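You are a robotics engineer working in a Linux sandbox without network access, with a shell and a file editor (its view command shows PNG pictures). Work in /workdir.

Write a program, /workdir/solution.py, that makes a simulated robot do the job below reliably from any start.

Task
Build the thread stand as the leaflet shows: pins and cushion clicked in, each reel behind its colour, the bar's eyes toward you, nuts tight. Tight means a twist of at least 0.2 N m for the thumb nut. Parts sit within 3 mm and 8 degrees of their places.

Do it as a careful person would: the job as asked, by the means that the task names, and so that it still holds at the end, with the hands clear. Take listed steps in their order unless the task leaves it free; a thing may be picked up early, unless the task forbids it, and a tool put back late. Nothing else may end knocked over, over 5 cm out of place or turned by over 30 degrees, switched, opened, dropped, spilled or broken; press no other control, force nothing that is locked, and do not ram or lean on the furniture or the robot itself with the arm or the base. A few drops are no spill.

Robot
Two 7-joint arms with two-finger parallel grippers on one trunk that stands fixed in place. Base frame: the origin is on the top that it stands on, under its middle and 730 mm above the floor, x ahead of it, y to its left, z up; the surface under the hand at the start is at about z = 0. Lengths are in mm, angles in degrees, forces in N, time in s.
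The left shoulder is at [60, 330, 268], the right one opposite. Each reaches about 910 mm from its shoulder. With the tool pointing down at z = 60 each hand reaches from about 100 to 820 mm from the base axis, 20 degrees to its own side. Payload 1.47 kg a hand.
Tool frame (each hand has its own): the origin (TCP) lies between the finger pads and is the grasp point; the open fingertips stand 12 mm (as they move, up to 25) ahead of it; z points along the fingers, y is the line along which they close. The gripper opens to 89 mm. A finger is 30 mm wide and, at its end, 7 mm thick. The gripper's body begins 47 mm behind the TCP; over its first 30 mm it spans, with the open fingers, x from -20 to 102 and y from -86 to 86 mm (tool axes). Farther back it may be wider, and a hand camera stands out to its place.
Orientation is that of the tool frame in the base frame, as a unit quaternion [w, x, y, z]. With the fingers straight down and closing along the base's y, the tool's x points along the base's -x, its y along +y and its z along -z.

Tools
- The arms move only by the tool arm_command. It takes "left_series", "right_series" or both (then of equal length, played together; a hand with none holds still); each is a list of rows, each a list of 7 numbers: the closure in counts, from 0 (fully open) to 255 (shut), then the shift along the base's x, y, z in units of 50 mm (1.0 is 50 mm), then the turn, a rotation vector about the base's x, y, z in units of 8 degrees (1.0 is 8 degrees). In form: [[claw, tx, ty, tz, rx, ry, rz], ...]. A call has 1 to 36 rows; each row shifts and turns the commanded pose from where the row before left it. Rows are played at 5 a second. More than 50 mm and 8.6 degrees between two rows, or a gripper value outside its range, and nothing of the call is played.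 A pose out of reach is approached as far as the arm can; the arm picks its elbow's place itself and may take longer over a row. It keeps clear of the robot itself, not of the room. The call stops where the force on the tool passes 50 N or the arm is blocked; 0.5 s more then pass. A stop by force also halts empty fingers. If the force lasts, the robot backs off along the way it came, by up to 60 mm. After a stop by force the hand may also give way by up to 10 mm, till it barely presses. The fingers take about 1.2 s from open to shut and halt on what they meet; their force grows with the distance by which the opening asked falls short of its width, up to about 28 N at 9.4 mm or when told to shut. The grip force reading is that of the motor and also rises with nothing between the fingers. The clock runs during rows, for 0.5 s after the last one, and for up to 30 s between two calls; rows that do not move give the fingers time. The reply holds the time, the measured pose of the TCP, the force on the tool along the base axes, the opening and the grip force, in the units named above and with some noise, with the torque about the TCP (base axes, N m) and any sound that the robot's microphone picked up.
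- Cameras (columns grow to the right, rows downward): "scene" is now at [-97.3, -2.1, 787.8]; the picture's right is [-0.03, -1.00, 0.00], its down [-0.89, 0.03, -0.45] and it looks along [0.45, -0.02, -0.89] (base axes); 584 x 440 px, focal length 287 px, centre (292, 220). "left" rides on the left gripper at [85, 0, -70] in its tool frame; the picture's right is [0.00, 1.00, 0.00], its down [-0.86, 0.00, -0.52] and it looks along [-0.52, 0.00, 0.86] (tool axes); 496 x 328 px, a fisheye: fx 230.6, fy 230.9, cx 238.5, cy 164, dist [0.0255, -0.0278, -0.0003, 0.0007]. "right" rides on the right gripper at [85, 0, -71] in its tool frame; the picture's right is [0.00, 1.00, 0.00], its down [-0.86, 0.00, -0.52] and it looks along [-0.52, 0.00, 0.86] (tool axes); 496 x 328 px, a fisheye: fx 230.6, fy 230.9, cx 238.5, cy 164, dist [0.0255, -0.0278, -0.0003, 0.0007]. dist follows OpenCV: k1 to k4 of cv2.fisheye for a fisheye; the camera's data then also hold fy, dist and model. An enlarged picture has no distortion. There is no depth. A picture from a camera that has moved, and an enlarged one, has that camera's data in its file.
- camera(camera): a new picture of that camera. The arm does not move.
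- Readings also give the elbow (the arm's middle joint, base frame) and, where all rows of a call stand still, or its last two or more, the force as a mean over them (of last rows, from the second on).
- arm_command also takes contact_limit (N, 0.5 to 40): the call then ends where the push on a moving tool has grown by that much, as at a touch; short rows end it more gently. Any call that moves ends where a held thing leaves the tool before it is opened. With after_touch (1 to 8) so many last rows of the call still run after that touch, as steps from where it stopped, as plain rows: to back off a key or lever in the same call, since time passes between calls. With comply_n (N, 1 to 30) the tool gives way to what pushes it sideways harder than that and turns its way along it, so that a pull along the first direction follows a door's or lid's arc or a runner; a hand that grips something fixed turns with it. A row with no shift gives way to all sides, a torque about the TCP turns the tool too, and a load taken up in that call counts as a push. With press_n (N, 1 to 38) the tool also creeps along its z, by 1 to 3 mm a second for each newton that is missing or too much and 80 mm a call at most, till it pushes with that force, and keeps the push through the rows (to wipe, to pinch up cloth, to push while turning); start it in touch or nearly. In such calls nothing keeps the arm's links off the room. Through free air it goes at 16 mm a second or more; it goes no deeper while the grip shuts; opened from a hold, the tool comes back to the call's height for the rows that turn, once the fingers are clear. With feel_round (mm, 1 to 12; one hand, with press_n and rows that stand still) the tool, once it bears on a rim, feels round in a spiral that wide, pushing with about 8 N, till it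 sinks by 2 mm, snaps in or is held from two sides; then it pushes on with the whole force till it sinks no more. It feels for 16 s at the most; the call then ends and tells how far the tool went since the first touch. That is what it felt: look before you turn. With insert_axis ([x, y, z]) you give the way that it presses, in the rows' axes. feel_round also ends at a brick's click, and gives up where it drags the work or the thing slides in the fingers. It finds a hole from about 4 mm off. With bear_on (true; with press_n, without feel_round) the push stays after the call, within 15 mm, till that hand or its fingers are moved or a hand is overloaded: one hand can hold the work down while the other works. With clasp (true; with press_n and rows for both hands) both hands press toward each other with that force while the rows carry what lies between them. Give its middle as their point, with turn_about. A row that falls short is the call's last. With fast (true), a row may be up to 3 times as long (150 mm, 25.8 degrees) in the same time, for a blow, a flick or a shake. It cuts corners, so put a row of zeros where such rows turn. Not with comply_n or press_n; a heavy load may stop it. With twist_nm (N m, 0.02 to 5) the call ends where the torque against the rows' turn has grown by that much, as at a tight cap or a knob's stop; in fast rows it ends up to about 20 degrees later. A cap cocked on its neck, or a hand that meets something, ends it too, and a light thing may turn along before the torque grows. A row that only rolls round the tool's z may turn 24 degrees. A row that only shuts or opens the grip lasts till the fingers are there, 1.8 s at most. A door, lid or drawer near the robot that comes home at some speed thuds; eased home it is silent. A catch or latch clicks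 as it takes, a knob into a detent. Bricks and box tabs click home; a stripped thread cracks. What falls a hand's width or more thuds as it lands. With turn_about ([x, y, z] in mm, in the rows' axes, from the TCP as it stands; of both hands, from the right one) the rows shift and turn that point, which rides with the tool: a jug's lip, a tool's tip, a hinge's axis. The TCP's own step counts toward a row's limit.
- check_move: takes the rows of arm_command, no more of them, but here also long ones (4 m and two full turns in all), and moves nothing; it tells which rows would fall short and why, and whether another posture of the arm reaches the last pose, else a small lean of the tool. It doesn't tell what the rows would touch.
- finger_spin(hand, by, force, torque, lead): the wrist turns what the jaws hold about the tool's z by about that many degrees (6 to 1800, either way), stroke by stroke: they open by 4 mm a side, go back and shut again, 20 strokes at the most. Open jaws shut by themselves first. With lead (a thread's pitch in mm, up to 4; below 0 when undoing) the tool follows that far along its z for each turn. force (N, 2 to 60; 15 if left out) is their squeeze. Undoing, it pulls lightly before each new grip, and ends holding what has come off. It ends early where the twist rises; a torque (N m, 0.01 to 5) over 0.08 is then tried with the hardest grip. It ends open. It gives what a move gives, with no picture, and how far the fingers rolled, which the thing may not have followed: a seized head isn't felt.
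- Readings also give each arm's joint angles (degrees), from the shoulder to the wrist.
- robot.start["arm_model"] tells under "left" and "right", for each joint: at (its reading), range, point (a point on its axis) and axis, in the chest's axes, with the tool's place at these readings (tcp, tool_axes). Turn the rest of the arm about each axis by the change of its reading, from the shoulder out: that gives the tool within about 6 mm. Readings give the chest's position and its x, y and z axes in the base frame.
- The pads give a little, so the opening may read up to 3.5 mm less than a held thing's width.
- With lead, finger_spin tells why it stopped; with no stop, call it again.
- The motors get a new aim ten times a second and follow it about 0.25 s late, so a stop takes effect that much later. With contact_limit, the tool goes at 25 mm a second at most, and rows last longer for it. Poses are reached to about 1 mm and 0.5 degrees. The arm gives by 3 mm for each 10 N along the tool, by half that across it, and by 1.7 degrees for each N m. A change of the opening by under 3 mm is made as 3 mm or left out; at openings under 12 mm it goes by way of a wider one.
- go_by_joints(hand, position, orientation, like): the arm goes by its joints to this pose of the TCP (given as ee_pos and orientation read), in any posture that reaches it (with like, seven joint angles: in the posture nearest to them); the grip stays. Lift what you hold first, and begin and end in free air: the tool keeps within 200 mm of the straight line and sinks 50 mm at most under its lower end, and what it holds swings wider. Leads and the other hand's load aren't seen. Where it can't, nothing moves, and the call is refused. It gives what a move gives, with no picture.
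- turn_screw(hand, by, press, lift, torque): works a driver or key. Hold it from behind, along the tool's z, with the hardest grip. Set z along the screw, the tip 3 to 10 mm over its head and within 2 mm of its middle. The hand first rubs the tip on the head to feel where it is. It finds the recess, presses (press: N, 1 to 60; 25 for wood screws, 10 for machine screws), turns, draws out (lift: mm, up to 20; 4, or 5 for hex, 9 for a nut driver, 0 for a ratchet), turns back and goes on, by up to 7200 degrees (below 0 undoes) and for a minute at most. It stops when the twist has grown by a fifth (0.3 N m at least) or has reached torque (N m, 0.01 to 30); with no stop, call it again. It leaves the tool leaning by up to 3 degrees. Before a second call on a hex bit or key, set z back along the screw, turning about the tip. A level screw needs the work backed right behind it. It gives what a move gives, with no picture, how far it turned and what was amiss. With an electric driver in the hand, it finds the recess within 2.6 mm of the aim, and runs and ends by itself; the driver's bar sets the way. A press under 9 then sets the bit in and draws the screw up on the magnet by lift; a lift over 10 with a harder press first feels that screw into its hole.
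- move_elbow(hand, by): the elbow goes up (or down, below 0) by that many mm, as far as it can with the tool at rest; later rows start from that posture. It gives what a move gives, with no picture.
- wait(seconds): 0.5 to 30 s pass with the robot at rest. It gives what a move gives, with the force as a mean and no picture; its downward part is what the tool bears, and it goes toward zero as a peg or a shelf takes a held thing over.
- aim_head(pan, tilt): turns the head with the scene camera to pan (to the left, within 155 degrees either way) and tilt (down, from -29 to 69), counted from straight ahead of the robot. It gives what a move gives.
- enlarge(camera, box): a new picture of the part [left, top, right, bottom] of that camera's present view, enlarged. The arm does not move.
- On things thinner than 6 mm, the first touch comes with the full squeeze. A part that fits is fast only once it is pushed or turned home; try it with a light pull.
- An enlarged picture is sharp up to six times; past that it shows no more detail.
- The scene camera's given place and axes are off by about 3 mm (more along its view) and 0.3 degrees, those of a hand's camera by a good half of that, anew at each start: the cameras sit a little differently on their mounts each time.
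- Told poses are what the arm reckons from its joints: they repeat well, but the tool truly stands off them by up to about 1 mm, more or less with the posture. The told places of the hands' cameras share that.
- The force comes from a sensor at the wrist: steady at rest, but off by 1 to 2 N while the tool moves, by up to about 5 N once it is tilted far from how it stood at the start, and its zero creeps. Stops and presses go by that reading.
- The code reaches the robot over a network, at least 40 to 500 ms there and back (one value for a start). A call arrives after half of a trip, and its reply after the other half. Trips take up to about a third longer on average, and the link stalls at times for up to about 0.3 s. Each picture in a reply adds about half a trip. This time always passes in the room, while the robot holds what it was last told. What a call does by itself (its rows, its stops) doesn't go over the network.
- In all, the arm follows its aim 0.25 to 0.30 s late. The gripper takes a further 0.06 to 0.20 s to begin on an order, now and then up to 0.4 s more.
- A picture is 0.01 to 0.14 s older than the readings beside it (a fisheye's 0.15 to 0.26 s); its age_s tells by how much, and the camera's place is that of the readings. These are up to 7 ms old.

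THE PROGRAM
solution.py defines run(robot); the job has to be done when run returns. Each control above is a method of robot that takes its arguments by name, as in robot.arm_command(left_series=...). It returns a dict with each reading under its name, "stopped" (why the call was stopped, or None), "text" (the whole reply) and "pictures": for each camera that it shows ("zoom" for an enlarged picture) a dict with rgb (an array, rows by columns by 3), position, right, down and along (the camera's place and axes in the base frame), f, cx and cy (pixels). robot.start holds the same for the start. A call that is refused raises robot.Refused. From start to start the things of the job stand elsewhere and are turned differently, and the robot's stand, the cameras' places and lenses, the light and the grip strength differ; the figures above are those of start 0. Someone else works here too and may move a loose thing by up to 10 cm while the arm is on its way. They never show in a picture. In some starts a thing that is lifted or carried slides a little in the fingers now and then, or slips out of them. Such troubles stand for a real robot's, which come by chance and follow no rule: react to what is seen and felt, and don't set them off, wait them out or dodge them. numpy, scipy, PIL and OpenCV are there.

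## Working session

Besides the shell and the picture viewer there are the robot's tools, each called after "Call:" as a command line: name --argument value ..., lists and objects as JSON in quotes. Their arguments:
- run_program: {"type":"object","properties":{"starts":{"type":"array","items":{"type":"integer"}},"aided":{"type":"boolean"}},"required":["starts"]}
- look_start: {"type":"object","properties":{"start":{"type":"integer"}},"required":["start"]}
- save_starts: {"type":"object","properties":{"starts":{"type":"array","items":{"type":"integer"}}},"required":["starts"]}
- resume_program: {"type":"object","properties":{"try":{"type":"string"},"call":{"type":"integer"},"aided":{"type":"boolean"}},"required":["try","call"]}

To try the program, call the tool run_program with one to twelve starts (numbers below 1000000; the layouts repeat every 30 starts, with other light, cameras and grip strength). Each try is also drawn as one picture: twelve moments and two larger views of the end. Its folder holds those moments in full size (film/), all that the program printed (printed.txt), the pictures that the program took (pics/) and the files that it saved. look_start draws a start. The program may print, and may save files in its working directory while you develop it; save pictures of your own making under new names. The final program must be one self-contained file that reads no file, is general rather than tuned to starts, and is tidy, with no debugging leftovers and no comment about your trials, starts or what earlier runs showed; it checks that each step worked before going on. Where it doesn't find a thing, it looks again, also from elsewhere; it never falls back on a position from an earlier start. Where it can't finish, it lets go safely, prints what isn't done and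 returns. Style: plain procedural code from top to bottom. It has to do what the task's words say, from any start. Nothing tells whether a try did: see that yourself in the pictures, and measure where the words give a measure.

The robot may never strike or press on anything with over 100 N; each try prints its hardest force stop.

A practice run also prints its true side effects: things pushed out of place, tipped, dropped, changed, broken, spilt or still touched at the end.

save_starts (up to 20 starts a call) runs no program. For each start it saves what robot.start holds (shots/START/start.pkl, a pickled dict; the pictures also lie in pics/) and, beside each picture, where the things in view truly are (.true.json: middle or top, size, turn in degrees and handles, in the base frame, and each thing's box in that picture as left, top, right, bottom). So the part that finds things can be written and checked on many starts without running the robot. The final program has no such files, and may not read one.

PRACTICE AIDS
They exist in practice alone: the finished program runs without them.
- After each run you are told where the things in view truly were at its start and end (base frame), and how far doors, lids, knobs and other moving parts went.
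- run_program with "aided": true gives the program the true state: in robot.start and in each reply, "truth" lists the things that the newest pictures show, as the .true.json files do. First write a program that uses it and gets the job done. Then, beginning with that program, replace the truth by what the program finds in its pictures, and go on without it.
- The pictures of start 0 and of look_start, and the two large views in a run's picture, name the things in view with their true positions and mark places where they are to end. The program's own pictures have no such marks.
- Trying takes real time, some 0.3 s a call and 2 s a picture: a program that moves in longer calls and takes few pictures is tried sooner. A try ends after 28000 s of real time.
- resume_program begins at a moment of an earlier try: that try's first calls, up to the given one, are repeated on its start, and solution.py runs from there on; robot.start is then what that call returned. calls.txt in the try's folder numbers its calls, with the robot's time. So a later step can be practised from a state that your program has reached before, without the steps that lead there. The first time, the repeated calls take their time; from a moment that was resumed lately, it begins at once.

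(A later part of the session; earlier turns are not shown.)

```bash
cd /workdir; cat src/e_base.py src/f_find.py
```

```text
# ---------------------------------------------------------------- the base

def table_pictures():
    """The table in three enlargements of the scene camera, with the hands aside."""
    park(*SIDE)
    return [look('scene', [(x, y + dy, 0) for x in (110, 580) for dy in (-220, 220)], 0) for y in (340, 0, -340)]


def find_base(pics):
    """Find the base anywhere on the table by its row of dots. True if it was found."""
    best = best_of(fit(pic, 'base', place, rot, [3, 3, 0.3, 0, 0, 3])
                   for pic in pics for place, rot in search_by_marks(pic, 'base', 0, 'dot', DOTS, 2))
    if best['score'] > 0.35:
        state['base'] = best['place'], best['rot']
    return best['score'] > 0.35


def base_in(pic, slack):
    """The best fit of the base in a picture, about where it was last seen."""
    place, rot = state['base']
    guesses = [(place, rot)] + search(pic, 'base', [(0, rot)], place[:2] - 18, place[:2] + 18, 1.5, 2)
    return best_of(fit(pic, 'base', *guess, slack, reaches=(8, 5, 3, 2)) for guess in guesses)


def free_room(pics):
    """A grid on the table, and how far each of its points is from the edges that things other than the base make."""
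    grid = np.stack(np.meshgrid(np.arange(0.0, 600, 2), np.arange(-500.0, 500, 2), [0.0]), -1)[:, :, 0]
    taken = np.zeros(grid.shape[:2], bool)
    for pic in pics:
        xx, yy, _ = gradients(pic, 1.0)
        edges = (xx + yy > 0.5).astype(np.uint8)
        hull = cv2.convexHull(project(pic, on_base(np.vstack([CORNERS, CORNERS * [1, 1, 0]]))).astype(np.int32))
        cv2.fillConvexPoly(edges, hull, 0)
        cv2.polylines(edges, [hull], True, 0, 30)
        for foot in on_base(POST_FEET):
            cv2.line(edges, *project(pic, foot + [[0, 0, 0], [0, 0, 115]]).astype(int).tolist(), 0, 30)
        taken |= sample(edges, project(pic, grid)) > 0
    taken[grid[..., 0] < 160] = False
    return grid, 2 * cv2.distanceTransform((~taken).astype(np.uint8), cv2.DIST_L2, 5)


def turning_spot(pics):
    """A spot near the robot where the base has room to turn, and far enough from both shoulders for the arms."""
    grid, room = free_room(pics)
    cramped = np.maximum(FOLDED + 125 - np.hypot(grid[..., 0] - 60, 330 - np.abs(grid[..., 1])), 0)
    merit = np.minimum(room, 170) - 0.1 * np.linalg.norm(grid - [240, 0, 0], axis=2) - 0.7 * cramped
    merit[(grid[..., 0] < 240) | (np.linalg.norm(grid - state['base'][0], axis=2) > 160)] = -1000
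    return grid[np.unravel_index(merit.argmax(), merit.shape)]


def slide_base(spot, angle):
    """Take the base by its posts with both hands, slide it to the spot and turn it there.

    The fingers close across the base, and the farther hand leans back to keep its forearm off the wall cabinet.
    """
    place, rot = state['base']
    posts = dict(zip(SIDE, sorted((POST_FEET + 76 * UP) @ rot.T, key=lambda post: -(spin(angle / 2 * UP) @ post)[1])))
    near, far = sorted(SIDE, key=lambda hand: (spin(angle / 2 * UP) @ posts[hand])[0])
    yaw = heading(posts[near] - posts[far])
    set_gap(45, *SIDE)
    if (all(travel(hand, place + posts[hand] + 75 * UP, yaw, 15.0 * (hand == far)) for hand in (near, far))
            and play({hand: rows_to(hand, place + posts[hand]) for hand in SIDE}, contact_limit=6)):
        set_gap(0, *SIDE)
        if all(9 < finger_gap(hand) < 16 for hand in SIDE):
            count = int(np.linalg.norm(spot - place) / 8) + 1
            series = {hand: rows_to(hand, spot + posts[hand], count=count) for hand in SIDE}
            for share in np.linspace(0, angle, int(abs(angle) / 4) + 2)[1:]:
                for hand in SIDE:
                    series[hand] += rows_to(hand, spot + spin(share * UP) @ posts[hand], yaw + share, count=1)
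            play(series)
        set_gap(45, *SIDE)
    play({hand: rows_to(hand, [*aims[hand]['place'][:2], TRAVEL]) for hand in SIDE})
    park(far, near)


def face_base():
    """Turn the base on the table till its dots face the robot, a quarter turn at a time. True if they do."""
    for _ in range(7):
        pics = table_pictures()
        if not find_base(pics):
            continue
        angle = wrap(-heading(state['base'][1][:, 1]))
        if abs(angle) < 10:
            return True
        slide_base(turning_spot(pics), angle if abs(angle) < 100 else angle - np.sign(angle) * 90)
    return False


def learn_mount(name, pics, leeway, base_leeway):
    """Fit how a camera sits on its mount, together with the base's pose, to its pictures. True if they agree."""
    place, rot = state['base']
    views = [(pic, base_in(pic, [5, 5, 3, 0.5, 0.5, 1])) for pic in pics]
    views = [(pic, edge_matches(pic, 'base', found['place'], found['rot'], 2)) for pic, found in views if found['score'] > 0.45]

    def base_pose(values):
        return np.array([*(place[:2] + values[6:8]), 0]), spin(values[8] * UP) @ rot

    def misfit(values):
        return np.concatenate([edge_misfit(corrected(pic, values[:6]), *base_pose(values), matches)
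                               for pic, matches in views] + [values / [*leeway, *base_leeway]])

    values = least_squares(misfit, least_squares(misfit, np.zeros(9)).x, loss='soft_l1').x
    if len(views) < 0.7 * len(pics) or np.abs(misfit(values)).mean() > 1 or np.abs(values[:6] / leeway).max() > 5:
        return False
    state['cameras'][name]['error'] = state['cameras'][name]['error'] + values[:6]
    state['base'] = base_pose(values)
    return True


def centre_on_fingers(hand):
    """Shift a hand's camera sideways so that the shut fingers show where they are."""
    set_gap(0, hand)
    place, rot = tool_pose(hand)
    pic = dict(look(hand, place + 5 * rot[:, 2], 35), fingers=None)
    found = best_of(fit(pic, 'fingers', place + y * rot[:, 1], rot, [0, 2, 0, 0, 0, 0], rot, (6, 3, 2)) for y in range(-2, 3))
    if found['score'] > 0.4:
        state['cameras'][hand]['error'][0] -= (found['place'] - place) @ rot[:, 1]


def calibrate(name):
    """Calibrate a camera on the base: a hand's with the hand turned several ways, the scene camera after those."""
    if name == 'scene':
        return learn_mount(name, [look(name, on_base(CORNERS), 60)], [3, 3, 6, 0.3, 0.3, 0.3], [0.1, 0.1, 0.05])
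    pics = []
    for x, y, z, yaw in ((0, 10, 200, 10), (0, -25, 85, 0), (-20, -45, 185, 90), (0, -90, 185, 180), (20, -45, 185, 250)):
        if travel(name, on_base((-SIDE[name] * x, y, z)), SIDE[name] * yaw + heading(state['base'][1][:, 1]), 0, 185):
            pics.append(look(name, on_base(np.vstack([DOTS[1:5], HOLES[1:5]])), 25))
    park(name)
    if len(pics) < 4 or not learn_mount(name, pics, [2, 2, 2, 0.2, 0.2, 0.2], [30, 30, 5]):
        return False
    centre_on_fingers(name)
    return True


def prepare_base():
    """Step 1: the base stands with its dots toward the robot, and the cameras agree on where it is."""
    waiting = ['left', 'right', 'scene']
    for _ in range(4):
        if not face_base():
            return False
        while waiting and calibrate(waiting[0]):
            waiting.pop(0)
        if not waiting:
            pic = look('scene', on_base(DOTS), 15)
            for seat, dot in zip([seat for seat in seats if seat['kind'] == 'reel'], DOTS):
                seat['tint'] = tint(pic, on_base(ring(3, dot)[:, :3]))
            return True
    return False


# ---------------------------------------------------------------- finding the parts

def upright(thing):
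    return thing['rot'][2, 2] > 0.97


def fallen_poses(kind, floor, step):
    """The heights and rotations of a part whose lowest point is at this height, at tilts a step apart; a reel's ends are alike."""
    poses = []
    for tilt in range(0, 91 if kind == 'reel' else 181, step):
        depth = -surface(kind, np.zeros(3), spin([0, tilt, 0]))[:, 2].min()
        yaws = np.linspace(0, 360, int(2.2 * PARTS[kind]['half'] * np.sin(np.radians(tilt))) + 1, endpoint=False)
        poses += [(floor + depth, spin(yaw * UP) @ spin([0, tilt, 0])) for yaw in yaws]
    return poses


def seen_in(pic, thing):
    sight = pic['eye'] - thing['place']
    return dict(thing, tint=skin_tint(pic, thing), sight=sight / np.linalg.norm(sight))


def fit_resting(pic, kind, place, rot, doubt, reaches=(8, 5, 3, 2)):
    """Fit a part that rests on something; doubt is how much its height and, unless it stands, its tilt may be off."""
    free = kind == 'bar' or abs(rot[2, 2]) < 0.999
    return seen_in(pic, fit(pic, kind, place, rot, [3, 3, doubt, doubt * free, doubt * free, 5 * free], reaches=reaches))


def fit_near(pic, thing):
    """The best fit of a part in a close picture, about as it was last seen; the bar and a fallen part also end for end."""
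    kind, place = thing['kind'], thing['place']
    turns = (-2, 0, 2) if kind == 'bar' else (0,) if upright(thing) else (-14, -7, 0, 7, 14)
    poses = [(place[2], spin(turn * UP) @ thing['rot']) for turn in turns]
    guesses = search(pic, kind, poses, place[:2] - 20, place[:2] + 20, 1, 3) + [(place, thing['rot'])]
    if len(turns) > 1:
        guesses += [(place, spin(180 * UP) @ rot) for place, rot in guesses]
    return best_of(fit_resting(pic, kind, *guess, 3) for guess in guesses)


def fit_lying_pin(views, place, spread):
    """The pose of a lying pin that suits all these pictures best, from guesses strewn ever more closely round the best ones."""
    random, poses = np.random.default_rng(0), np.array([[*place, 0, 0]])
    for scale in ([*spread, 360, 16], *np.outer([1, 0.7, 0.5, 0.3, 0.2, 0.1], [3, 3, spread[2] / 3, 4, 6])):
        poses = np.repeat(poses, 15000 if len(poses) == 1 else 60, axis=0)
        poses = poses + scale * random.normal(size=poses.shape) + np.outer(random.random(len(poses)) < 0.1, [0, 0, 0, 180, 0])
        rots = Rotation.from_euler('ZY', poses[:, 3:] + [0, 90], degrees=True).as_matrix()
        sunk = np.maximum(3 + PARTS['pin']['half'] * np.abs(rots[:, 2, 2]) - poses[:, 2], 0)
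        scores = np.array([pin_likeness(pic, poses[:, :3], rots[:, :, 2]) for pic in views])
        best = np.argsort(0.015 * sunk - scores.mean(0))[:60]
        poses = poses[best]
    return seen_in(views[-1], {'kind': 'pin', 'place': poses[0, :3], 'rot': rots[best[0]], 'score': scores[-1, best[0]]})


def fit_any_way(pic, thing):
    """The best fit of a part in a close picture; unless it plainly stands as it seemed to, it may rest in any way."""
    kind, place = thing['kind'], thing['place']
    if kind == 'pin' and not upright(thing):
        thing['views'].append(pic)
        return fit_lying_pin(thing['views'][:1] + thing['views'][1:][-2:], place, [6, 6, 9 * (len(thing['views']) > 1)])
    found = fit_near(pic, thing)
    if kind in ('pin', 'bar') or found['score'] > (0.6 if upright(thing) and not thing['doubtful'] else 0.8):
        return found
    others = [fit_resting(pic, kind, *guess, 3) for floor in (0, 6, 13, 19)
              for guess in search(pic, kind, fallen_poses(kind, floor, 15), place[:2] - 22, place[:2] + 22, 1.5, 3)]
    return best_of([found] + [other for other in others if other['score'] > 0.45])


def open_seats(kind):
    return [seat for seat in seats if seat['kind'] == kind and not seat['done']]


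def seated():
    return [{'kind': seat['kind'], 'place': on_base(seat['at']), 'rot': state['base'][1]} for seat in seats if seat['done']]


def unlike(thing, seat):
    return np.linalg.norm(thing['tint'] - seat['tint'])


def coloured(find):
    """Whether a find has the colour of its kind; a reel seen end-on does not show it."""
    kind, (red, yellow) = find['kind'], find['tint']
    if kind == 'reel':
        return abs(find['sight'] @ find['rot'][:, 2]) < 0.965 and any(unlike(find, seat) < 0.65 for seat in open_seats(kind))
    steel = -0.25 < red < 0.45 and yellow < 0.55
    return {'pin': steel, 'thimble': steel, 'cushion': red > 0.45 > yellow - 0.2 or not upright(find), 'nut': yellow > 0.65}.get(kind, True)


def loose(find):
    """Whether a find is neither in a seat nor, if it is small, a fixture of the base."""
    taken = [(seat['at'], 11 + 8 * (seat['kind'] in ('reel', 'cushion'))) for seat in seats if seat['done'] or seat['tried']]
    if find['kind'] in ('pin', 'thimble', 'nut'):
        taken += [(PEG_FOOT + 7 * UP, 11)] + [(foot + height * UP, 11) for foot in POST_FEET for height in range(5, 111, 15)]
    return all(np.linalg.norm(np.cross(on_base(at) - find['place'], find['sight'])) > room for at, room in taken)


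def distinct(find, thing):
    """Whether two finds are not of one part; a pin may lie close by a standing one."""
    if find['kind'] == thing['kind'] == 'pin' and not upright(find):
        return np.linalg.norm(find['place'] - thing['place']) > 30
    return np.linalg.norm((find['place'] - thing['place'])[:2]) > 18


def merit_of(pic, find):
    """A find's likeness, less something where a close look found nothing, and less what showed of it before the change.

    A fallen part and the thimble, which mirrors the table, show only faintly: they count more near the other parts.
    """
    kind, place, rot = find['kind'], find['place'], find['rot']
    missed = sum(np.linalg.norm((place - spot)[:2]) < 20 for spot in state['missed'])
    merit = find['score'] - 0.2 * missed - 0.04 * (not upright(find))
    astray = min((np.linalg.norm((place - spot)[:2]) for spot in state['spots']), default=0)
    remote = np.clip(0.002 * (astray - 115), 0, 0.25)
    if 'earlier' in pic and kind == 'pin':
        before, now = (pin_likeness(pic[when], place[None], rot[None, :, 2])[0] for when in ('earlier', 'now'))
        return merit - remote - find['score'] + now - before
    if 'earlier' in pic:
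        return merit - remote + 0.3 - max(0, likeness(pic['earlier'], kind, place, rot))
    return merit - remote + 0.35 * (bareness(pic, place) - 0.6) if kind == 'thimble' or not upright(find) else merit


def fits_in(pic, kind, fallen, count):
    """The likeliest fits of a kind: the bar's by its holes; in a picture of changes, one for each patch that no known part explains."""
    if kind == 'bar':
        guesses = [guess for height in (20, 7) for guess in search_by_marks(pic, 'bar', height, 'hole', BAR_HOLES, 1)]
    elif 'earlier' not in pic:
        pose_sets = [[(FALLS[kind]['standing'], LEVEL)]] + [fallen_poses(kind, 2, 90)] * fallen
        guesses = [guess for poses in pose_sets for guess in search(pic, kind, poses, *TABLE, 2, count)]
    else:
        patches, poses = changed_patches(pic, state['first things'] + things + seated()), fallen_poses(kind, 6, 30)
        if kind == 'pin':
            return [fit_lying_pin([pic], middle, [12, 12, 0]) for middle in patches]
        guesses = [guess for middle in patches for guess in search(pic, kind, poses, middle[:2] - 14, middle[:2] + 14, 2, 1)]
    return filter(coloured, (fit_resting(pic, kind, *guess, 0, (4, 3, 2)) for guess in guesses))


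def find_parts(pics, kind, least, fallen=False):
    """Add the likeliest parts of a kind to the loose things, as many as are missing."""
    wanted = len(open_seats(kind)) - sum(thing['kind'] == kind for thing in things)
    finds = [dict(find, merit=merit_of(pic, find), doubtful=kind in state['touched'], views=[pic])
             for pic in pics if wanted for find in fits_in(pic, kind, fallen, wanted + 4) if loose(find)]
    for find in sorted(finds, key=lambda find: -find['merit']):
        if wanted and find['merit'] > least and all(distinct(find, thing) for thing in things):
            things.append(find)
            wanted -= 1
            if find['score'] > 0.6 and kind != 'thimble' and upright(find):
                state['spots'].append(find['place'])


def pictures_from_behind():
    """The base and the table before it, seen by a hand from the far side: what the mast and the seated parts hide from the head."""
    place = state['base'][0]
    there = travel('left', place + TRAVEL * UP, 180)
    pics = [look('left', [(x, place[1] + y + dy, 10) for x in (90, place[0] + 70) for dy in (-110, 110)], 0) for y in (-170, 0, 170) if there]
    park('left')
    return pics


def survey(seat):
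    """Look over the table from the head and both hands for the loose parts; for this seat's, also fallen or half hidden."""
    wide = table_pictures()
    if not find_base(wide):
        return False
    sides = [look(hand, [(x, SIDE[hand] * y, 20) for x in (170, 490) for y in (200, 440)], 0) for hand in SIDE]
    tiles = [look('scene', [(x + dx, y + dy, 20) for dx in (-135, 135) for dy in (-130, 130)], 0)
             for x in (220, 445) for y in (390, 195, 0, -195, -390)]
    things.clear()
    find_parts(wide + sides, 'bar', 0.4)
    for kind in ('reel', 'cushion', 'nut', 'pin', 'thimble'):
        find_parts(sides + tiles, kind, 0.6 if kind == 'thimble' else 0.5)
    if state['spots'] and 'first tiles' not in state:
        state.update({'first tiles': tiles, 'first things': [dict(thing) for thing in things], 'farthest': np.max(state['spots'], 0)[0]})
    kind = seat['kind']
    changes = list(map(change_from, state['first tiles'], tiles)) if kind in state['touched'] and kind in FALLS else []
    find_parts(changes, kind, 0.58)
    if kind in FALLS and part_for(seat) is None:
        things[:] = [thing for thing in things if thing['kind'] != kind or thing['score'] > 0.55]
        find_parts(sides + tiles + (changes and changes + pictures_from_behind()), kind, 0.36, fallen=True)
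    return True


def part_in(seat, camera):
    """The part as a camera shows it in its seat, home or not yet, or None."""
    kind, place = seat['kind'], on_base(seat['at'])
    half = PARTS[kind]['half']
    ends = on_base(POST_FEET + 95 * UP) if kind == 'bar' else [place - half * UP, place + half * UP]
    pic = look(camera, ends, 30)
    found = best_of(fit(pic, kind, place + height * UP, state['base'][1], [1, 1, 2, 0, 0, 0.5 * (kind == 'bar')], reaches=(8, 5, 3, 2))
                    for height in (0, 4, 8))
    return dict(found, doubtful=False) if found['score'] > 0.4 and np.linalg.norm((found['place'] - place)[:2]) < 3 else None


def in_the_way(thing):
    return not upright(thing) or np.linalg.norm((thing['place'] - state['base'][0])[:2]) < 150


def part_for(seat):
    """The loose part that belongs in a seat: a reel by its colour; else one that was seen clearly, first of all if it is in the way."""
    parts = [thing for thing in things if thing['kind'] == seat['kind']]
    if seat['kind'] != 'reel':
        return max(parts, key=lambda thing: (thing['merit'] > 0.56, in_the_way(thing) != bool(state['balked']), -thing['place'][0]), default=None)
    free = open_seats('reel')
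    costs = np.reshape([unlike(thing, other) ** 2 for thing in parts for other in free], (len(parts), len(free)))
    for k, n in zip(*linear_sum_assignment(costs)):
        if free[n] is seat and all(unlike(parts[k], seat) < unlike(parts[k], other) + 0.17 for other in seats if 'tint' in other):
            return parts[k]
    return None
```

```bash
cd /workdir; cat src/g_hand.py src/h_run.py
```

```text
# ---------------------------------------------------------------- room for the hand

def obstacles(without=None):
    """Points on the robot's own columns, on the base, on the parts that sit on it and on the loose parts."""
    return np.vstack([ring(radius, (x, y, z), 12)[:, :3] for x, y, radius in COLUMNS for z in range(20, 400, 40)]
                     + [surface('base', *state['base'])]
                     + [surface(thing['kind'], thing['place'], thing['rot']) for thing in things + seated() if thing is not without])


def clearance(points, place, rot, gap):
    """How far these points stay from the fingers, their brackets, the gripper's body, the camera and the wrist."""
    x, y, z = ((points - place) @ rot).T
    boxes = [(-15, 15, gap / 2 + 7, TIP), (-15, 15, gap / 2 + 17, TIP - 22),
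             (-20, 20, max(50, gap / 2 + 42), TIP - 59), (-20, 102, 50, -47), (-55, 102, 60, -90)]
    return min(np.max([back - x, x - front, np.abs(y) - side, z - end], axis=0).min() for back, front, side, end in boxes)


def room_at(pose, gap, points):
    """The clearance of the hand on its way down to a pose (place, yaw, lean)."""
    return min(clearance(points, pose[0] + up * UP, tool_rot(*pose[1:]), gap) for up in (0, 25, 50))


def roomiest(hand, poses, gap, points):
    """Of these poses, the one that leaves most room, suits the arm best and is least like those that have failed."""
    def merit(pose):
        place, yaw, lean = pose
        roll = wrist_strain(hand, place, yaw)
        cramped = max(0, np.linalg.norm(wrist_shift(hand, place - WRIST * tool_rot(yaw, lean)[:, 2])) - 8)
        balked = sum(max(0, 1 - abs(wrap(2 * (yaw - other))) / 90) + (abs(wrap(yaw - other)) < 40) + max(0, 1 - np.linalg.norm(place - at) / 20)
                     for at, other in state['balked'])
        return min(room_at(pose, gap, points), 9) - 0.01 * roll - 0.5 * max(roll - 135, 0) - 0.2 * abs(lean) - cramped - 5 * balked

    return max(poses, key=merit)


# ---------------------------------------------------------------- taking a part

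def holds(hand, width=None):
    """Whether the shut fingers have something between them, and of this width if one is given."""
    return aims[hand]['claw'] == 255 and finger_gap(hand) > 2.5 and (width is None or abs(finger_gap(hand) - width + 1) < 3.2)


def slant_for(thing):
    """The angle between a part's top and the palm at which it is taken: 0, 90 or 180."""
    return int(np.digitize(-thing['rot'][2, 2], [-0.64, 0.7])) * 90


def by_foot(thing):
    """Whether a part is taken by its foot: if that points up, or if it lies where there is room for it."""
    return slant_for(thing) == 180 or slant_for(thing) == 90 and np.linalg.norm(thing['place'] - on_base(LAY_BY)) < 40


def grip_pose(hand, thing, yaw):
    """The pose that takes an upright part with this yaw; it leans where the wrist cannot stand over the part."""
    shift = wrist_shift(hand, thing['place'])
    lean = float(np.clip(np.linalg.norm(shift) / 4.6 / np.cos(np.radians(yaw - heading(shift))), -23, 8))
    tips = thing['place'] + (PARTS[thing['kind']]['grip'] - TIP) * UP
    return tips - tool_rot(yaw, lean) @ [-0.3 * lean, 0, TIP], yaw, lean


def fallen_grips(thing, yaw):
    """The poses that take a fallen part with this yaw; one that lies may be taken anywhere along it, and askew."""
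    kind, axis, slant = thing['kind'], thing['rot'][:, 2], slant_for(thing)
    toward = tool_rot(yaw)[:, 0] @ axis
    square = float(np.clip(np.copysign(slant, toward) - np.degrees(np.arctan2(toward, axis[2])), -20, 20))
    if slant != 90:
        choices = [(FALLS[kind]['foot'] if slant else PARTS[kind]['grip'] - TIP, 0)]
    elif by_foot(thing):
        choices = [(FALLS[kind]['foot'] - 15, 0)]
    else:
        choices = [(share * PARTS[kind]['half'], askew) for share in (0, 0.2, -0.1, 0.4, 0.6, 0.8) for askew in (0, -15, 15, 30)]
    return [(thing['place'] + along * axis - tool_rot(yaw, square + askew) @ [-0.3 * askew, 0, TIP - 7 * (slant == 90)], yaw, square + askew)
            for along, askew in choices if -24 < square + askew < 36]


def round_about(thing):
    """The obstacles round a part, without what a fallen one may rest on."""
    points = obstacles(thing)
    return points if upright(thing) else points[points[:, 2] > thing['place'][2] - 2]


def best_grip(hand, thing):
    """The roomiest grip with no neighbour before the camera; for the bar, one that suits the wrist at both ends of the way."""
    kind, axis = thing['kind'], thing['rot'][:, 2]
    if kind == 'bar':
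        ends = (thing['place'], heading(thing['rot'][:, 0])), (state['base'][0], heading(state['base'][1][:, 0]))
        flip = min((0, 180), key=lambda flip: max(wrist_strain(hand, place, yaw + flip) for place, yaw in ends))
        return grip_pose(hand, thing, ends[0][1] + flip)
    ways = [thing['place'] - other['place'] for other in things if other is not thing]
    yaws = [yaw for yaw in range(0, 360, 6) if all(abs(wrap(yaw - heading(way))) > 9 for way in ways if np.linalg.norm(way) < 60)]
    if upright(thing):
        poses = [grip_pose(hand, thing, yaw) for yaw in yaws]
    else:
        poses = [pose for yaw in (yaws if axis[2] < -0.999 else (heading(axis), heading(-axis))) for pose in fallen_grips(thing, yaw)]
    return roomiest(hand, poses, PARTS[kind]['opening'], round_about(thing))


def look_closely(hand, thing):
    """Hover over a part and find it in the hand's camera. The pose that takes it, or None if it is not there."""
    kind, part = thing['kind'], PARTS[thing['kind']]
    for _ in range(4):
        place, yaw, lean = best_grip(hand, thing)
        found = {'score': 0}
        if travel(hand, place + (part['half'] + TIP - part['grip'] + (65 if kind == 'bar' else 22)) * UP, yaw, lean):
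            span = 115 * thing['rot'][:, 0] if kind == 'bar' else (0.6 if upright(thing) else 1) * part['half'] * thing['rot'][:, 2]
            found = fit_any_way(look(hand, [thing['place'] - span, thing['place'] + span], 36), thing)
        if found['score'] < 0.4:
            state['balked'].append((place, yaw))
            state['missed'].append(thing['place'])
            return None
        moved = np.linalg.norm((found['place'] - thing['place'])[:2])
        thing.update(place=found['place'], rot=found['rot'], sight=found['sight'])
        pose = grip_pose(hand, thing, yaw) if upright(thing) and kind != 'bar' else best_grip(hand, thing)
        if moved < 8 and abs(wrap(pose[1] - yaw)) < 20:
            return pose
    return None


def take(hand, thing):
    """Shut the fingers on a part. True if they hold it."""
    kind, part = thing['kind'], PARTS[thing['kind']]
    set_gap(part['opening'], hand)
    pose = look_closely(hand, thing)
    if pose is None:
        return False
    state['balked'].append(pose[:2])
    if not upright(thing) and room_at(pose, part['opening'], round_about(thing)) < -1.5 * len(state['balked']):
        return False
    state['touched'].add(kind)
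    if not move(hand, pose[0] + (part['half'] + TIP - part['grip'] + 10) * UP, *pose[1:], contact_limit=6):
        return False
    settle(hand)
    state['unladen'] = load_on(hand)
    if not move(hand, pose[0], contact_limit=4):
        if tool_pose(hand)[0][2] > pose[0][2] + (14 if slant_for(thing) == 90 else 6.5):
            return False
        move(hand, aims[hand]['place'] + UP)
    set_gap(0, hand)
    place, rot = tool_pose(hand)
    state['held'] = (thing['place'] - place) @ rot * [1, 0, 1], rot.T @ thing['rot']
    state['taken'] = place, *pose[1:]
    if holds(hand, (FALLS if by_foot(thing) else PARTS)[kind]['width']):
        return True
    if not holds(hand):
        state['missed'].append(thing['place'])
    set_gap(part['opening'], hand)
    return False


def lift(hand, thing):
    """Lift what was taken, unless it is caught on something or too heavy for a part. True if it came."""
    place = aims[hand]['place']
    if move(hand, place + 14 * UP, contact_limit=8) and holds(hand) and load_on(hand) < state['unladen'] + 1.7:
        things[:] = [other for other in things if other is not thing]
        return True
    if holds(hand):
        state['missed'].append(thing['place'])
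        move(hand, place, contact_limit=3)
    set_gap(PARTS[thing['kind']]['opening'], hand)
    return False


def put_back(hand, kind):
    """Set a held part down where it was taken; if the arm does not get there, lower it where it is."""
    place, yaw, lean = state['taken']
    if not any(travel(hand, place + 40 * UP, yaw, lean) for _ in range(2)):
        place = np.array([*aims[hand]['place'][:2], TIP])
    move(hand, place - 2 * UP, contact_limit=3)
    set_gap(PARTS[kind]['opening'], hand)


def held_slant():
    """How far the held part's top is turned from the palm toward the camera."""
    axis = state['held'][1][:, 2]
    return float(np.degrees(np.arctan2(axis[0], -axis[2])))


def lay_by(hand, thing):
    """Lay a part that was taken lying on the clear table before the base. True if it lies there."""
    part, (offset, turn) = PARTS[thing['kind']], state['held']
    middle, lean = on_base(LAY_BY) + part['width'] / 2 * UP, held_slant() - np.copysign(90, held_slant())
    state['balked'] = []
    poses = [(middle - tool_rot(yaw, lean) @ offset, yaw, lean) for yaw in range(0, 360, 6)]
    place, yaw, lean = roomiest(hand, poses, part['opening'], obstacles())
    if not (travel(hand, place + 30 * UP, yaw, lean) and holds(hand)):
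        return False
    move(hand, place - 3 * UP, step=8, contact_limit=2)
    set_gap(part['opening'], hand)
    thing.update(place=middle, rot=tool_rot(yaw, lean) @ turn, views=[])
    return True


def hand_over(giver, taker, kind):
    """Pass a part that is held by its foot to the other hand, which takes it by its top. True if that hand has it."""
    part, (offset, turn), slant = PARTS[kind], state['held'], held_slant()
    yaw = np.copysign(90, slant) * SIDE[giver]
    giving, taking = tool_rot(yaw, slant / 2), tool_rot(yaw, -slant / 2)
    fingers = (np.array([(x, 0, z) for x in (-15, 15) for z in np.arange(TIP, -20, -1)]) - offset) @ giving.T @ taking
    depth = max(part['grip'], TIP + 2.5 - fingers[np.abs(fingers[:, 0]) < 19, 2].min(initial=TIP))
    set_gap(part['opening'], taker)
    if (travel(giver, MEETING - giving @ offset, yaw, slant / 2) and holds(giver)
            and swing(taker, MEETING - (depth + 70) * taking[:, 2], yaw, -slant / 2)):
        move(taker, MEETING - (depth + part['half'] + 12) * taking[:, 2])
        settle(giver)
        settle(taker)
        move(taker, MEETING - depth * taking[:, 2], step=4, contact_limit=3)
        set_gap(0, taker)
        if holds(taker) and finger_gap(taker) < part['width'] + 2.5:
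            place, rot = tool_pose(taker)
            state['held'] = (MEETING - place) @ rot * [1, 0, 1], rot.T @ giving @ turn
            set_gap(part['opening'], giver)
            move(giver, aims[giver]['place'] - 70 * giving[:, 2])
            park(giver, out=90)
            move(taker, [*MEETING[:2], TRAVEL], lean=0.0)
            return holds(taker)
        set_gap(part['opening'], taker)
        move(taker, aims[taker]['place'] - 70 * taking[:, 2])
    park(taker, out=90)
    return False


def top_free(thing):
    """Whether the other hand can get at the top of a fallen part that is held."""
    offset, turn = state['held']
    length = PARTS[thing['kind']]['half'] + (offset - [0, 0, TIP - 7]) @ turn[:, 2] - 15
    return by_foot(thing) or length > 19 and abs(held_slant()) > 80


def set_right(hand, thing):
    """Lift a part that was taken and, if it had fallen, get hold of its top. The hand that then has it, or None."""
    lifted = lift(hand, thing)
    if lifted and slant_for(thing) and not top_free(thing):
        lifted = lay_by(hand, thing) and take(hand, thing) and lift(hand, thing)
    if lifted and not slant_for(thing):
        return hand
    if lifted and top_free(thing) and hand_over(hand, OTHER[hand], thing['kind']):
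        return OTHER[hand]
    return None


# ---------------------------------------------------------------- placing a part

def held_in(pic, kind, offset, turn):
    """The likeliest pose of a held part in its hand's picture, if it may have slid down and tilted between the pads."""
    place, rot, _ = pic['fingers']
    guesses = []
    for tilt in (0, -5, 5, -11, 11, -18, 18):
        tilted = rot @ spin([0, tilt, 0]) @ turn
        for z in np.arange(max(offset[2] - 24, PARTS[kind]['grip'] - 12), TIP + PARTS[kind]['half'] - 6, 4):
            places = place + np.array([(x, 0, z + dz) for x in np.arange(-10, 10, 0.5) for dz in np.arange(0, 4, 0.5)]) @ rot.T
            scores = scan(pic, kind, tilted, places, 0.5)
            guesses.append((scores.max() - 0.003 * abs(tilt), places[scores.argmax()], tilted))
    fits = [fit(pic, kind, *guess[1:], [2, 0.2, 2, 0, 2, 0], rot, (10, 6, 4, 3, 2))
            for guess in sorted(guesses, key=lambda guess: -guess[0])[:6]]
    return max(fits, key=lambda found: found['score'] - 0.012 * abs((found['place'] - place) @ rot[:, 0] - offset[0])
               - 0.003 * np.linalg.norm(turn_between(rot @ turn, found['rot'])))


def measure_held(hand, kind):
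    """Find how the part sits between the fingers. It is taken to have slid or tilted only where the picture shows it."""
    place, rot = tool_pose(hand)
    offset, turn = state['held']
    half = PARTS[kind]['half']
    ends = [(-115, 0, 0), (90, 0, 0)] if kind == 'bar' else [(0, 0, -half), (0, 0, 0.7 * half)]
    pic = dict(look(hand, place + (offset + np.array(ends) @ turn.T) @ rot.T, 28), holding=True)
    stayed = fit(pic, kind, place + rot @ offset, rot @ turn, [1, 0.2, 1, 0, 0.2, 0.3 * (kind == 'bar')], rot, (16, 10, 6, 4, 3, 2))
    moved = held_in(pic, kind, offset, turn)
    best = moved if moved['score'] > max(0.42, stayed['score'] + 0.07) else stayed
    if best['score'] > 0.36:
        state['held'] = (best['place'] - place) @ rot, rot.T @ best['rot']
    return best['score'] > 0.36


def measure_base(hand, seat):
    """Find the base in the hand's camera, about where it was. True if it shows there.

    The held bar hides both posts, so what that picture tells is averaged with what was known.
    """
    hidden = seat['kind'] in ('bar', 'nut')
    found = base_in(look(hand, on_base(np.vstack([CORNERS * [0.8, 1, 1], seat['at']])), 10), [3, 3, 0 if hidden else 1, 0, 0, 1])
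    if found['score'] < (0.33 if hidden else 0.5) or abs(found['place'][2]) > 2.5:
        return False
    place, rot = state['base']
    share = 0.35 if seat['kind'] == 'bar' and np.linalg.norm(found['place'] - place) < 3 else 1
    state['base'] = place + share * (found['place'] - place), spin(share * turn_between(rot, found['rot'])) @ rot
    return True


def seated_pose(kind, middle, yaw):
    """The pose with about this yaw that puts the held part upright with its middle there."""
    offset, turn = state['held']
    lean = float(np.clip(held_slant(), -30, 30))
    if kind == 'bar':
        yaw += wrap(heading(state['base'][1][:, 0]) - heading(tool_rot(yaw, lean) @ turn[:, 0]))
    half = PARTS[kind]['half']
    return middle - half * UP - tool_rot(yaw, lean) @ (offset - half * turn[:, 2]), yaw, lean


def bring(hand, seat):
    """Carry the held part over its seat. True if it is there."""
    kind, part, middle = seat['kind'], PARTS[seat['kind']], on_base(seat['at'])
    points = obstacles()
    points = points[np.linalg.norm((points - middle)[:, :2], axis=1) > 10]
    place, yaw, lean = roomiest(hand, [seated_pose(kind, middle, yaw) for yaw in range(0, 360, 6)], part['opening'], points)
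    if not travel(hand, place + (part['entry'] + 28) * UP, yaw, lean):
        state['balked'].append((place, yaw))
        measure_held(hand, kind)
        return False
    return holds(hand)


def press(hand, force, rows=3, **feeling):
    """Press straight down, if asked after feeling round for the hole."""
    call('arm_command', **{hand + '_series': still(hand, rows)}, press_n=force, insert_axis=[0, 0, -1], **feeling)
    take_aim(hand)


def off_seat(hand, seat):
    """The way from the seat to the held part's middle."""
    place, rot = tool_pose(hand)
    return place + rot @ state['held'][0] - on_base(seat['at'])


def lower(hand, seat, nudge):
    """Line the part up and lower it to its seat, slowly where it enters. True unless it met something too early."""
    kind, entry = seat['kind'], PARTS[seat['kind']]['entry']
    measure_held(hand, kind)
    place, yaw, lean = seated_pose(kind, on_base(seat['at']) + nudge, aims[hand]['yaw'])
    if move(hand, place + (entry + 4) * UP, yaw, lean, contact_limit=4):
        settle(hand)
        play({hand: rows_to(hand, place + (entry - 5) * UP, step=1.2) + rows_to(hand, place - 3 * UP)}, contact_limit=3)
    short = off_seat(hand, seat)[2]
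    if short > entry + 3.5:
        offset, turn = state['held']
        state['held'] = offset + [0, 0, min(short - entry, TIP + PARTS[kind]['half'] - 3 - offset[2])], turn
    return short <= entry + (-6 if kind == 'bar' else 3.5) and holds(hand)


def click_in(hand, seat):
    """Press a pin or the cushion into its hole; if it does not click, set it straight and press again. True if it is in."""
    straight = aims[hand]['place']
    press(hand, 28, feel_round=4)
    if state['clicked'] or not measure_held(hand, seat['kind']):
        return state['clicked']
    off, tilt = off_seat(hand, seat), tool_pose(hand)[1] @ state['held'][1]
    if off[2] > 6 or np.linalg.norm(off[:2]) > 4 or tilt[2, 2] < np.cos(np.radians(7)):
        return False
    move(hand, [*straight[:2], aims[hand]['place'][2]], step=1)
    press(hand, 30, rows=10)
    return True


def insert(hand, seat):
    """Press the part on into its seat. True if it is in; the bar must be on both posts."""
    kind, entry = seat['kind'], PARTS[seat['kind']]['entry']
    if kind in ('pin', 'cushion'):
        return click_in(hand, seat)
    if kind == 'bar':
        press(hand, 10, rows=8)
        if off_seat(hand, seat)[2] > 1.5:
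            measure_held(hand, kind)
        cocked = abs((tool_pose(hand)[1] @ state['held'][1])[2, 0]) * BAR_HOLES[1, 0]
        return off_seat(hand, seat)[2] + cocked < entry - 5
    if off_seat(hand, seat)[2] > (entry - 2.2 if kind == 'nut' else 2.5):
        press(hand, 10, feel_round=4)
    return off_seat(hand, seat)[2] < entry - 2.2


def enter(hand, seat):
    """Get the part into its seat. The bar would cock if it were pressed on a post's tip: it is tried lightly at spots in a spiral."""
    nudges = [0.85 * np.sqrt(k) * spin(137.5 * k * UP)[0] for k in range(14 if seat['kind'] == 'bar' else 1)]
    return any(holds(hand) and lower(hand, seat, nudge) and insert(hand, seat) for nudge in nudges)


def press_home(hand, seat):
    """Press a part that stands in its seat home with the shut fingers. True if it clicked or is as low as it belongs."""
    part = PARTS[seat['kind']]
    top = on_base(seat['at']) + (part['half'] + TIP) * UP
    move(hand, top + (part['entry'] + 6) * UP, lean=0.0)
    set_gap(0, hand)
    move(hand, top - 3 * UP, step=2, contact_limit=3)
    press(hand, 30, rows=10)
    home = state['clicked'] or tool_pose(hand)[0][2] < top[2] + 1
    move(hand, top + (part['entry'] + 9) * UP)
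    set_gap(part['opening'], hand)
    return home


def screw_down(hand):
    """Turn the nut till it is tight. True if the twist has risen to what was asked."""
    for _ in range(7):
        stopped = call('finger_spin', hand=hand, by=1800, force=20, torque=0.3, lead=1.0)['stopped']
        if stopped:
            break
    aims[hand]['claw'] = closure(finger_gap(hand))
    take_aim(hand)
    return 'torque asked' in str(stopped)


def sits(seat, camera):
    """Whether a camera shows the part home in its seat."""
    found = part_in(seat, camera)
    return found is not None and np.linalg.norm(found['place'] - on_base(seat['at'])) < 3


def finish_seat(hand, seat):
    """Make a part that has entered its seat fast and let go. True if it has clicked, or is seen to sit."""
    kind, part = seat['kind'], PARTS[seat['kind']]
    fast = kind != 'nut' or screw_down(hand)
    set_gap(part['opening'], hand)
    rise(hand, seat['at'][2] + part['half'] + TIP + 20)
    if kind in ('pin', 'cushion'):
        return state['clicked'] or press_home(hand, seat)
    if fast and sits(seat, hand):
        return True
    if kind == 'bar':
        press_home(hand, seat)
    return fast and find_base(table_pictures()) and sits(seat, 'scene')


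def place_part(hand, seat):
    """Put the held part in its seat; where the hand does not see the base, the head looks for it. True if it sits."""
    state['balked'], base_known = [], False
    for _ in range(8):
        if bring(hand, seat):
            if not (measure_base(hand, seat) or base_known):
                base_known = find_base(table_pictures())
            elif enter(hand, seat):
                return finish_seat(hand, seat)
        if not holds(hand):
            break
    return False
# ---------------------------------------------------------------- the job

def fill(seat, attempts):
    """Fetch the part for a seat and put it there; after any trouble, look over the table and at the seat. True if it sits."""
    state.update(balked=[], missed=[])
    for _ in range(attempts):
        if part_for(seat) is None and not survey(seat):
            continue
        entered = part_in(seat, 'scene') if seat['tried'] else None
        thing = entered or part_for(seat)
        if thing is None:
            state['missed'].clear()
            continue
        hand = 'left' if thing['place'][1] > 0 else 'right'
        park(OTHER[hand], out=90)
        state['clicked'] = False
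        if take(hand, thing):
            seat['tried'] = True
            if entered and insert(hand, seat):
                if finish_seat(hand, seat):
                    return True
            else:
                holder = set_right(hand, thing)
                if holder and place_part(holder, seat):
                    return True
        for hand in filter(holds, SIDE):
            put_back(hand, seat['kind'])
        things.clear()
    return False


def build():
    """Fill the seats kind by kind; a seat that gives trouble waits till the others of its kind are done."""
    for kind in PARTS:
        for attempts in (2, 3, 7):
            for seat in open_seats(kind):
                seat['done'] = fill(seat, attempts)
        if open_seats(kind):
            return


def run(robot):
    state.clear()
    state.update(robot=robot, reading=robot.start, clicked=False, farthest=TABLE[1][0], spots=[], touched=set())
    things.clear()
    seats[:] = [{'kind': kind, 'at': at, 'done': False, 'tried': False} for kind, part in PARTS.items() for at in part['seats']]
    for hand in SIDE:
        aims[hand] = {'claw': 0.0}
        take_aim(hand)
    note_cameras()
    if unfold_arms() and prepare_base():
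        build()
    park(*SIDE)
    missing = [seat['kind'] for seat in seats if not seat['done']]
    print('Not done: ' + ', '.join(missing) if missing else 'The thread stand is built.')
```

```bash
cd /workdir; cat dev/ed.py; cat dev/wrap.py; cat dev/trace.py; cat dev/res.py; cat dev/s.sh; awk 'length>120 {print FILENAME": "FNR": "length}' src/*.py | wc -l
```

```text
def sub(p, old, new):
    p='/workdir/'+p; s=open(p).read(); assert s.count(old)==1, (p, old, s.count(old)); open(p,'w').write(s.replace(old,new))
def between(p, a, b, new):
    p='/workdir/'+p; s=open(p).read(); i=s.index(a); j=s.index(b,i) if b else len(s); open(p,'w').write(s[:i]+new+s[j:])


# ================= practice wrapper (never part of the final program)
import pickle as _pk, time as _tm, traceback as _tb
np.set_printoptions(precision=1, suppress=True, linewidth=220)
_L = open('log.txt', 'w'); _D = {'n': 0, 'pics': 0, 'truth': None}
def _log(*a): print(*a, file=_L, flush=True)
def _truth(name): return [(np.array(t['centre'], float), t.get('yaw'), t.get('tilt', 0)) for t in (_D['truth'] or []) if t['name'] == name]
_call0 = call
def call(control, **a):
    import inspect
    who = '<'.join(f.function for f in inspect.stack(0)[1:5] if f.function not in ('play', 'move', 'run', '_run0', 'look', '<module>', '_look0', '<genexpr>', 'swing', 'fill') and not f.function.startswith('_'))
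    try: r = _call0(control, **a)
    except Exception as e:
        _log('REFUSED', control, who, e); raise
    _D['n'] += 1
    if r.get('truth') is not None: _D['truth'] = r['truth']['things'] if isinstance(r['truth'], dict) else r['truth']
    if control == 'enlarge' and 'table_pictures' in who and _D['truth']:
        if _D.get('at') != r.get('time_s', state['reading']['time_s']) and _D['n'] - _D.get('nn', 0) > 1: _D['all'] = {}
        _D['nn'] = _D['n']
        for t in _D['truth']:
            L = _D['all'].setdefault(t['name'], [])
            if all(np.linalg.norm(c - t['centre']) > 5 for c, _, _ in L): L.append((np.array(t['centre'], float), t.get('yaw'), t.get('tilt', 0)))
    hs = [h for h in SIDE if h + '_series' in a or a.get('hand') == h]
    ex = [l for l in r['text'].split('\n') if not l.startswith(('left_', 'right_', 'time_s', 'chest', 'head', 'left joints allow', 'right joints allow', 'stopped', 'truth', 'picture', 'hardest press', 'stops so far'))]
    s = f"{_D['n']:3d} {state['reading']['time_s']:6.1f} {control[:3]} {who}"
    if control == 'enlarge': s += f" {a['camera']} p{_D['pics']:03d}"; ex = []
    for h in hs:
        p, R = tool_pose(h); J = r[h + '_joint angles']
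        s += f" | {h[0]} {p} d{p - aims[h].get('place', p)} y{wrap(heading(R[:, 1]) - 90):.1f} g{r[h + '_finger_gap']} F{np.array(r[h + '_contact_force'])} J3 {J[2]:.0f} J7 {J[6]:.0f} E{np.array(r[h + '_elbow']).round().astype(int)}"
    _log(s, (r.get('stopped') or '').split(';')[0].replace('the force on the tool changed by as much as was asked', 'touch')[:150], [e[:200] for e in ex] or '')
    return r
_look0 = look
def look(name, points, margin):
    pic = _look0(name, points, margin); pic['id'] = _D['pics']
    _pk.dump(dict(pic, rgb=pic['rgb'].astype(np.uint8), fields={}, name=name, truth=_D['truth'], tcp={h: tool_pose(h) for h in SIDE}, gap={h: finger_gap(h) for h in SIDE}, base=state.get('base'), error=state['cameras'][name]['error']), open(f"p{_D['pics']:03d}.pkl", 'wb'))
    _D['pics'] += 1
    return pic
_run0 = run
def run(robot):
    t0 = _tm.time()
    _D['truth'] = robot.start.get('truth')
    try: _run0(robot)
    except Exception: _tb.print_exc(file=_L); _L.flush(); print('EXC', _tb.format_exc()[-120:])
    _log('real', _tm.time() - t0, 'cpu', _tm.process_time())


# ---- practice tracing
def _t(t): return f"{t['kind']} {t['place']} tilt {np.degrees(np.arccos(np.clip(t['rot'][2,2],-1,1))):.1f} yaw {heading(t['rot'][:,0] if t['rot'][2,2]>.85 else t['rot'][:,2]):.1f} sc {t['score']:.2f} m{t.get('merit',0):.2f} {'' if t.get('tint') is None else np.round(t["tint"].astype(float),2).tolist()}"
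_NAME = {'pin': 'reel pin', 'reel': 'cotton reel', 'cushion': 'pin cushion', 'thimble': 'thimble', 'nut': 'thumb nut', 'bar': 'guide bar', 'base': 'thread stand base'}
def _near(kind, p):
    T = _truth(_NAME[kind])
    return min(T, key=lambda t: np.linalg.norm(t[0] - p)) if T else None
def _wrapf(name, after):
    f = globals()[name]
    def _g(*a, **k):
        r = f(*a, **k)
        try: after(r, *a, **k)
        except Exception as e: _log('trace error', name, repr(e))
        return r
    globals()[name] = _g
_wrapf('fit_any_way', lambda r, pic, t, *a: _log('    near', _t(r), 'was', t['place'], f"{t['score']:.2f} tilt {np.degrees(np.arccos(np.clip(t['rot'][2,2],-1,1))):.0f}", 'T', _near(t['kind'], r['place'])))
_wrapf('base_in', lambda r, *a: _log('    base_in', r and _t(r), 'T', _truth(_NAME['base'])))
_wrapf('find_base', lambda r, *a: _log('    find_base', r, state.get('base', [0])[0], 'T', _truth(_NAME['base'])))
_wrapf('centre_on_fingers', lambda r, h: _log('    fingers', h, _t(_D['last']), state['cameras'][h]['error'][0].round(2)))
_wrapf('turning_spot', lambda r, *a: _log('    spot', r))
_wrapf('measure_base', lambda r, *a: r or _log('    base_in None'))
_wrapf('learn_mount', lambda r, n, *a: _log('    mount', n, r, state['cameras'][n]['error'].round(2).tolist(), state['base'][0]))
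_wrapf('survey', lambda r, seat: [_log('    S', _t(t)) for t in things] + [_log('    SEEN', seat['kind'], [(t['place'].round().tolist(), round(float(np.degrees(np.arccos(np.clip(t['rot'][2, 2], -1, 1))))), round(t['merit'], 2)) for t in [part_for(seat)] if t], 'T', [(c.tolist(), y, t) for c, y, t in _D.get('all', {}).get(_NAME[seat['kind']], []) if t > 6 or seat['kind'] not in ('pin', 'reel')])])
def _held(r, hand, kind):
    p, R = tool_pose(hand); o, T = state['held']
    _log('    held', r, kind, 'off', o, 'tilt', f"{np.degrees(np.arctan2(T[0, 2], -T[2, 2])):.1f}", f"lean {aims[hand]['lean']:.1f} sc {_D.get('best', 0):.2f}", 'Toff', (_near(kind, p + R @ o) or [p])[0] @ R - p @ R, 'Ttilt', (_near(kind, p + R @ o) or [0, 0, None])[2]); _D['best'] = 0
_wrapf('measure_held', _held)
def _fit(r, *a, **k):
    _D['last'] = r
    if r['kind'] != 'base' and len(a) > 5: _D['best'] = max(_D.get('best', 0), r['score'])
_wrapf('fit', _fit)
_wrapf('sits', lambda r, seat, cam: _log('    sits', r, cam))
_wrapf('part_in', lambda r, seat, cam: _log('    part_in', r is not None, _t(r or _D['last']), 'd', (r or _D['last'])['place'] - on_base(seat['at']), 'T', _near(seat['kind'], on_base(seat['at']))))
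_wrapf('hand_over', lambda r, *a: _log('    hand_over', r, *a, state['held'][0], f'{held_slant():.1f}'))
_wrapf('lower', lambda r, hand, seat, n: r or _log('    insert False (lower)', f"short {off_seat(hand, seat)[2]:.1f}"))
_wrapf('lift', lambda r, *a: r or _log('    pick False (lift)'))
_wrapf('insert', lambda r, hand, seat: _log('    insert', r, seat['kind'], f"short {off_seat(hand, seat)[2]:.1f} click {state['clicked']}"))
_wrapf('take', lambda r, hand, t: _log('    pick', r, t['kind']))
def _fill(r, seat, *a):
    _log('=== fill', r, seat['kind'], seat['at'], 'call', _D['n'])
    _pk.dump(({k: v for k, v in state.items() if k not in ('robot', 'reading', 'first tiles', 'first things')} | {'first things': [dict(t, views=[]) for t in state['first things']]}, aims, [dict(t, views=[]) for t in things], [dict(s, done=s['done'] or (s is seat and r)) for s in seats], _D['n'], _D['pics']), open(f"state{_D['n']:04d}.pkl", 'wb'))
_wrapf('fill', _fill)


# ---- practice: go on from a saved moment
def _restore(robot, path):
    s, a, th, se, _D['n'], _D['pics'] = _pk.load(open(path, 'rb'))
    state.clear(); state.update(s); state.update(robot=robot, reading=robot.start)
    aims.update(a); things[:] = th; seats[:] = se
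    state.pop('first things', None)
    state['first things'] = s['first things']; state['first tiles'] = []
#!/bin/bash
# s.sh run : one-line summary of the steps
python - "$@" <<'P'
import sys,re,glob
for pat in sys.argv[1:]:
  for d in sorted(glob.glob('/workdir/runs/'+pat), key=lambda d:int(d.split('start')[1])):
    out=[]; ev=''
    for l in open(d+'/log.txt'):
        if l.startswith('=== fill'):
            w=l.split(); out.append(f"{w[3][:2]}{'' if w[2]=='True' else '!FAIL'}@{w[-1]}{'['+ev+']' if ev else ''}"); ev=''
        elif l.startswith('REFUSED'): ev+='R'
        elif l.startswith('    pick False'): ev+='p'
        elif l.startswith('    insert False'): ev+='i'
        elif l.startswith('    sits False'): ev+='s'
        elif l.startswith('    hand_over'): ev+='U' if 'True' in l else 'V'
        elif l.startswith('    DROP'): ev+='D'
        elif l.startswith('    held False'): ev+='h'
        elif l.startswith('    base_in None'): ev+='b'
        elif l.startswith('    find_base False'): ev+='F'
        elif l.startswith('    mount') and 'False' in l: ev+='M'
        elif l.startswith('Traceback'): ev+='EXC'
        elif l[0] in ' 0123456789' and not l.startswith('    '):
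            if 'thud' in l: ev+='T'
            if 'blocked' in l or 'leant' in l: ev+='X'
            if 'out of reach' in l: ev+='O'
            if 'passed' in l or 'force limit' in l: ev+='N'
            if re.search(r'go_ travel<put_back', l): ev+='u'
            if re.search(r'arm press_home', l) and not ev.endswith('H'): ev+='H'
            if re.search(r'no longer|has left|leaves|slipped', l): ev+='L'
    print(d.split('/')[-1], ' '.join(out), ev)
P
58
```

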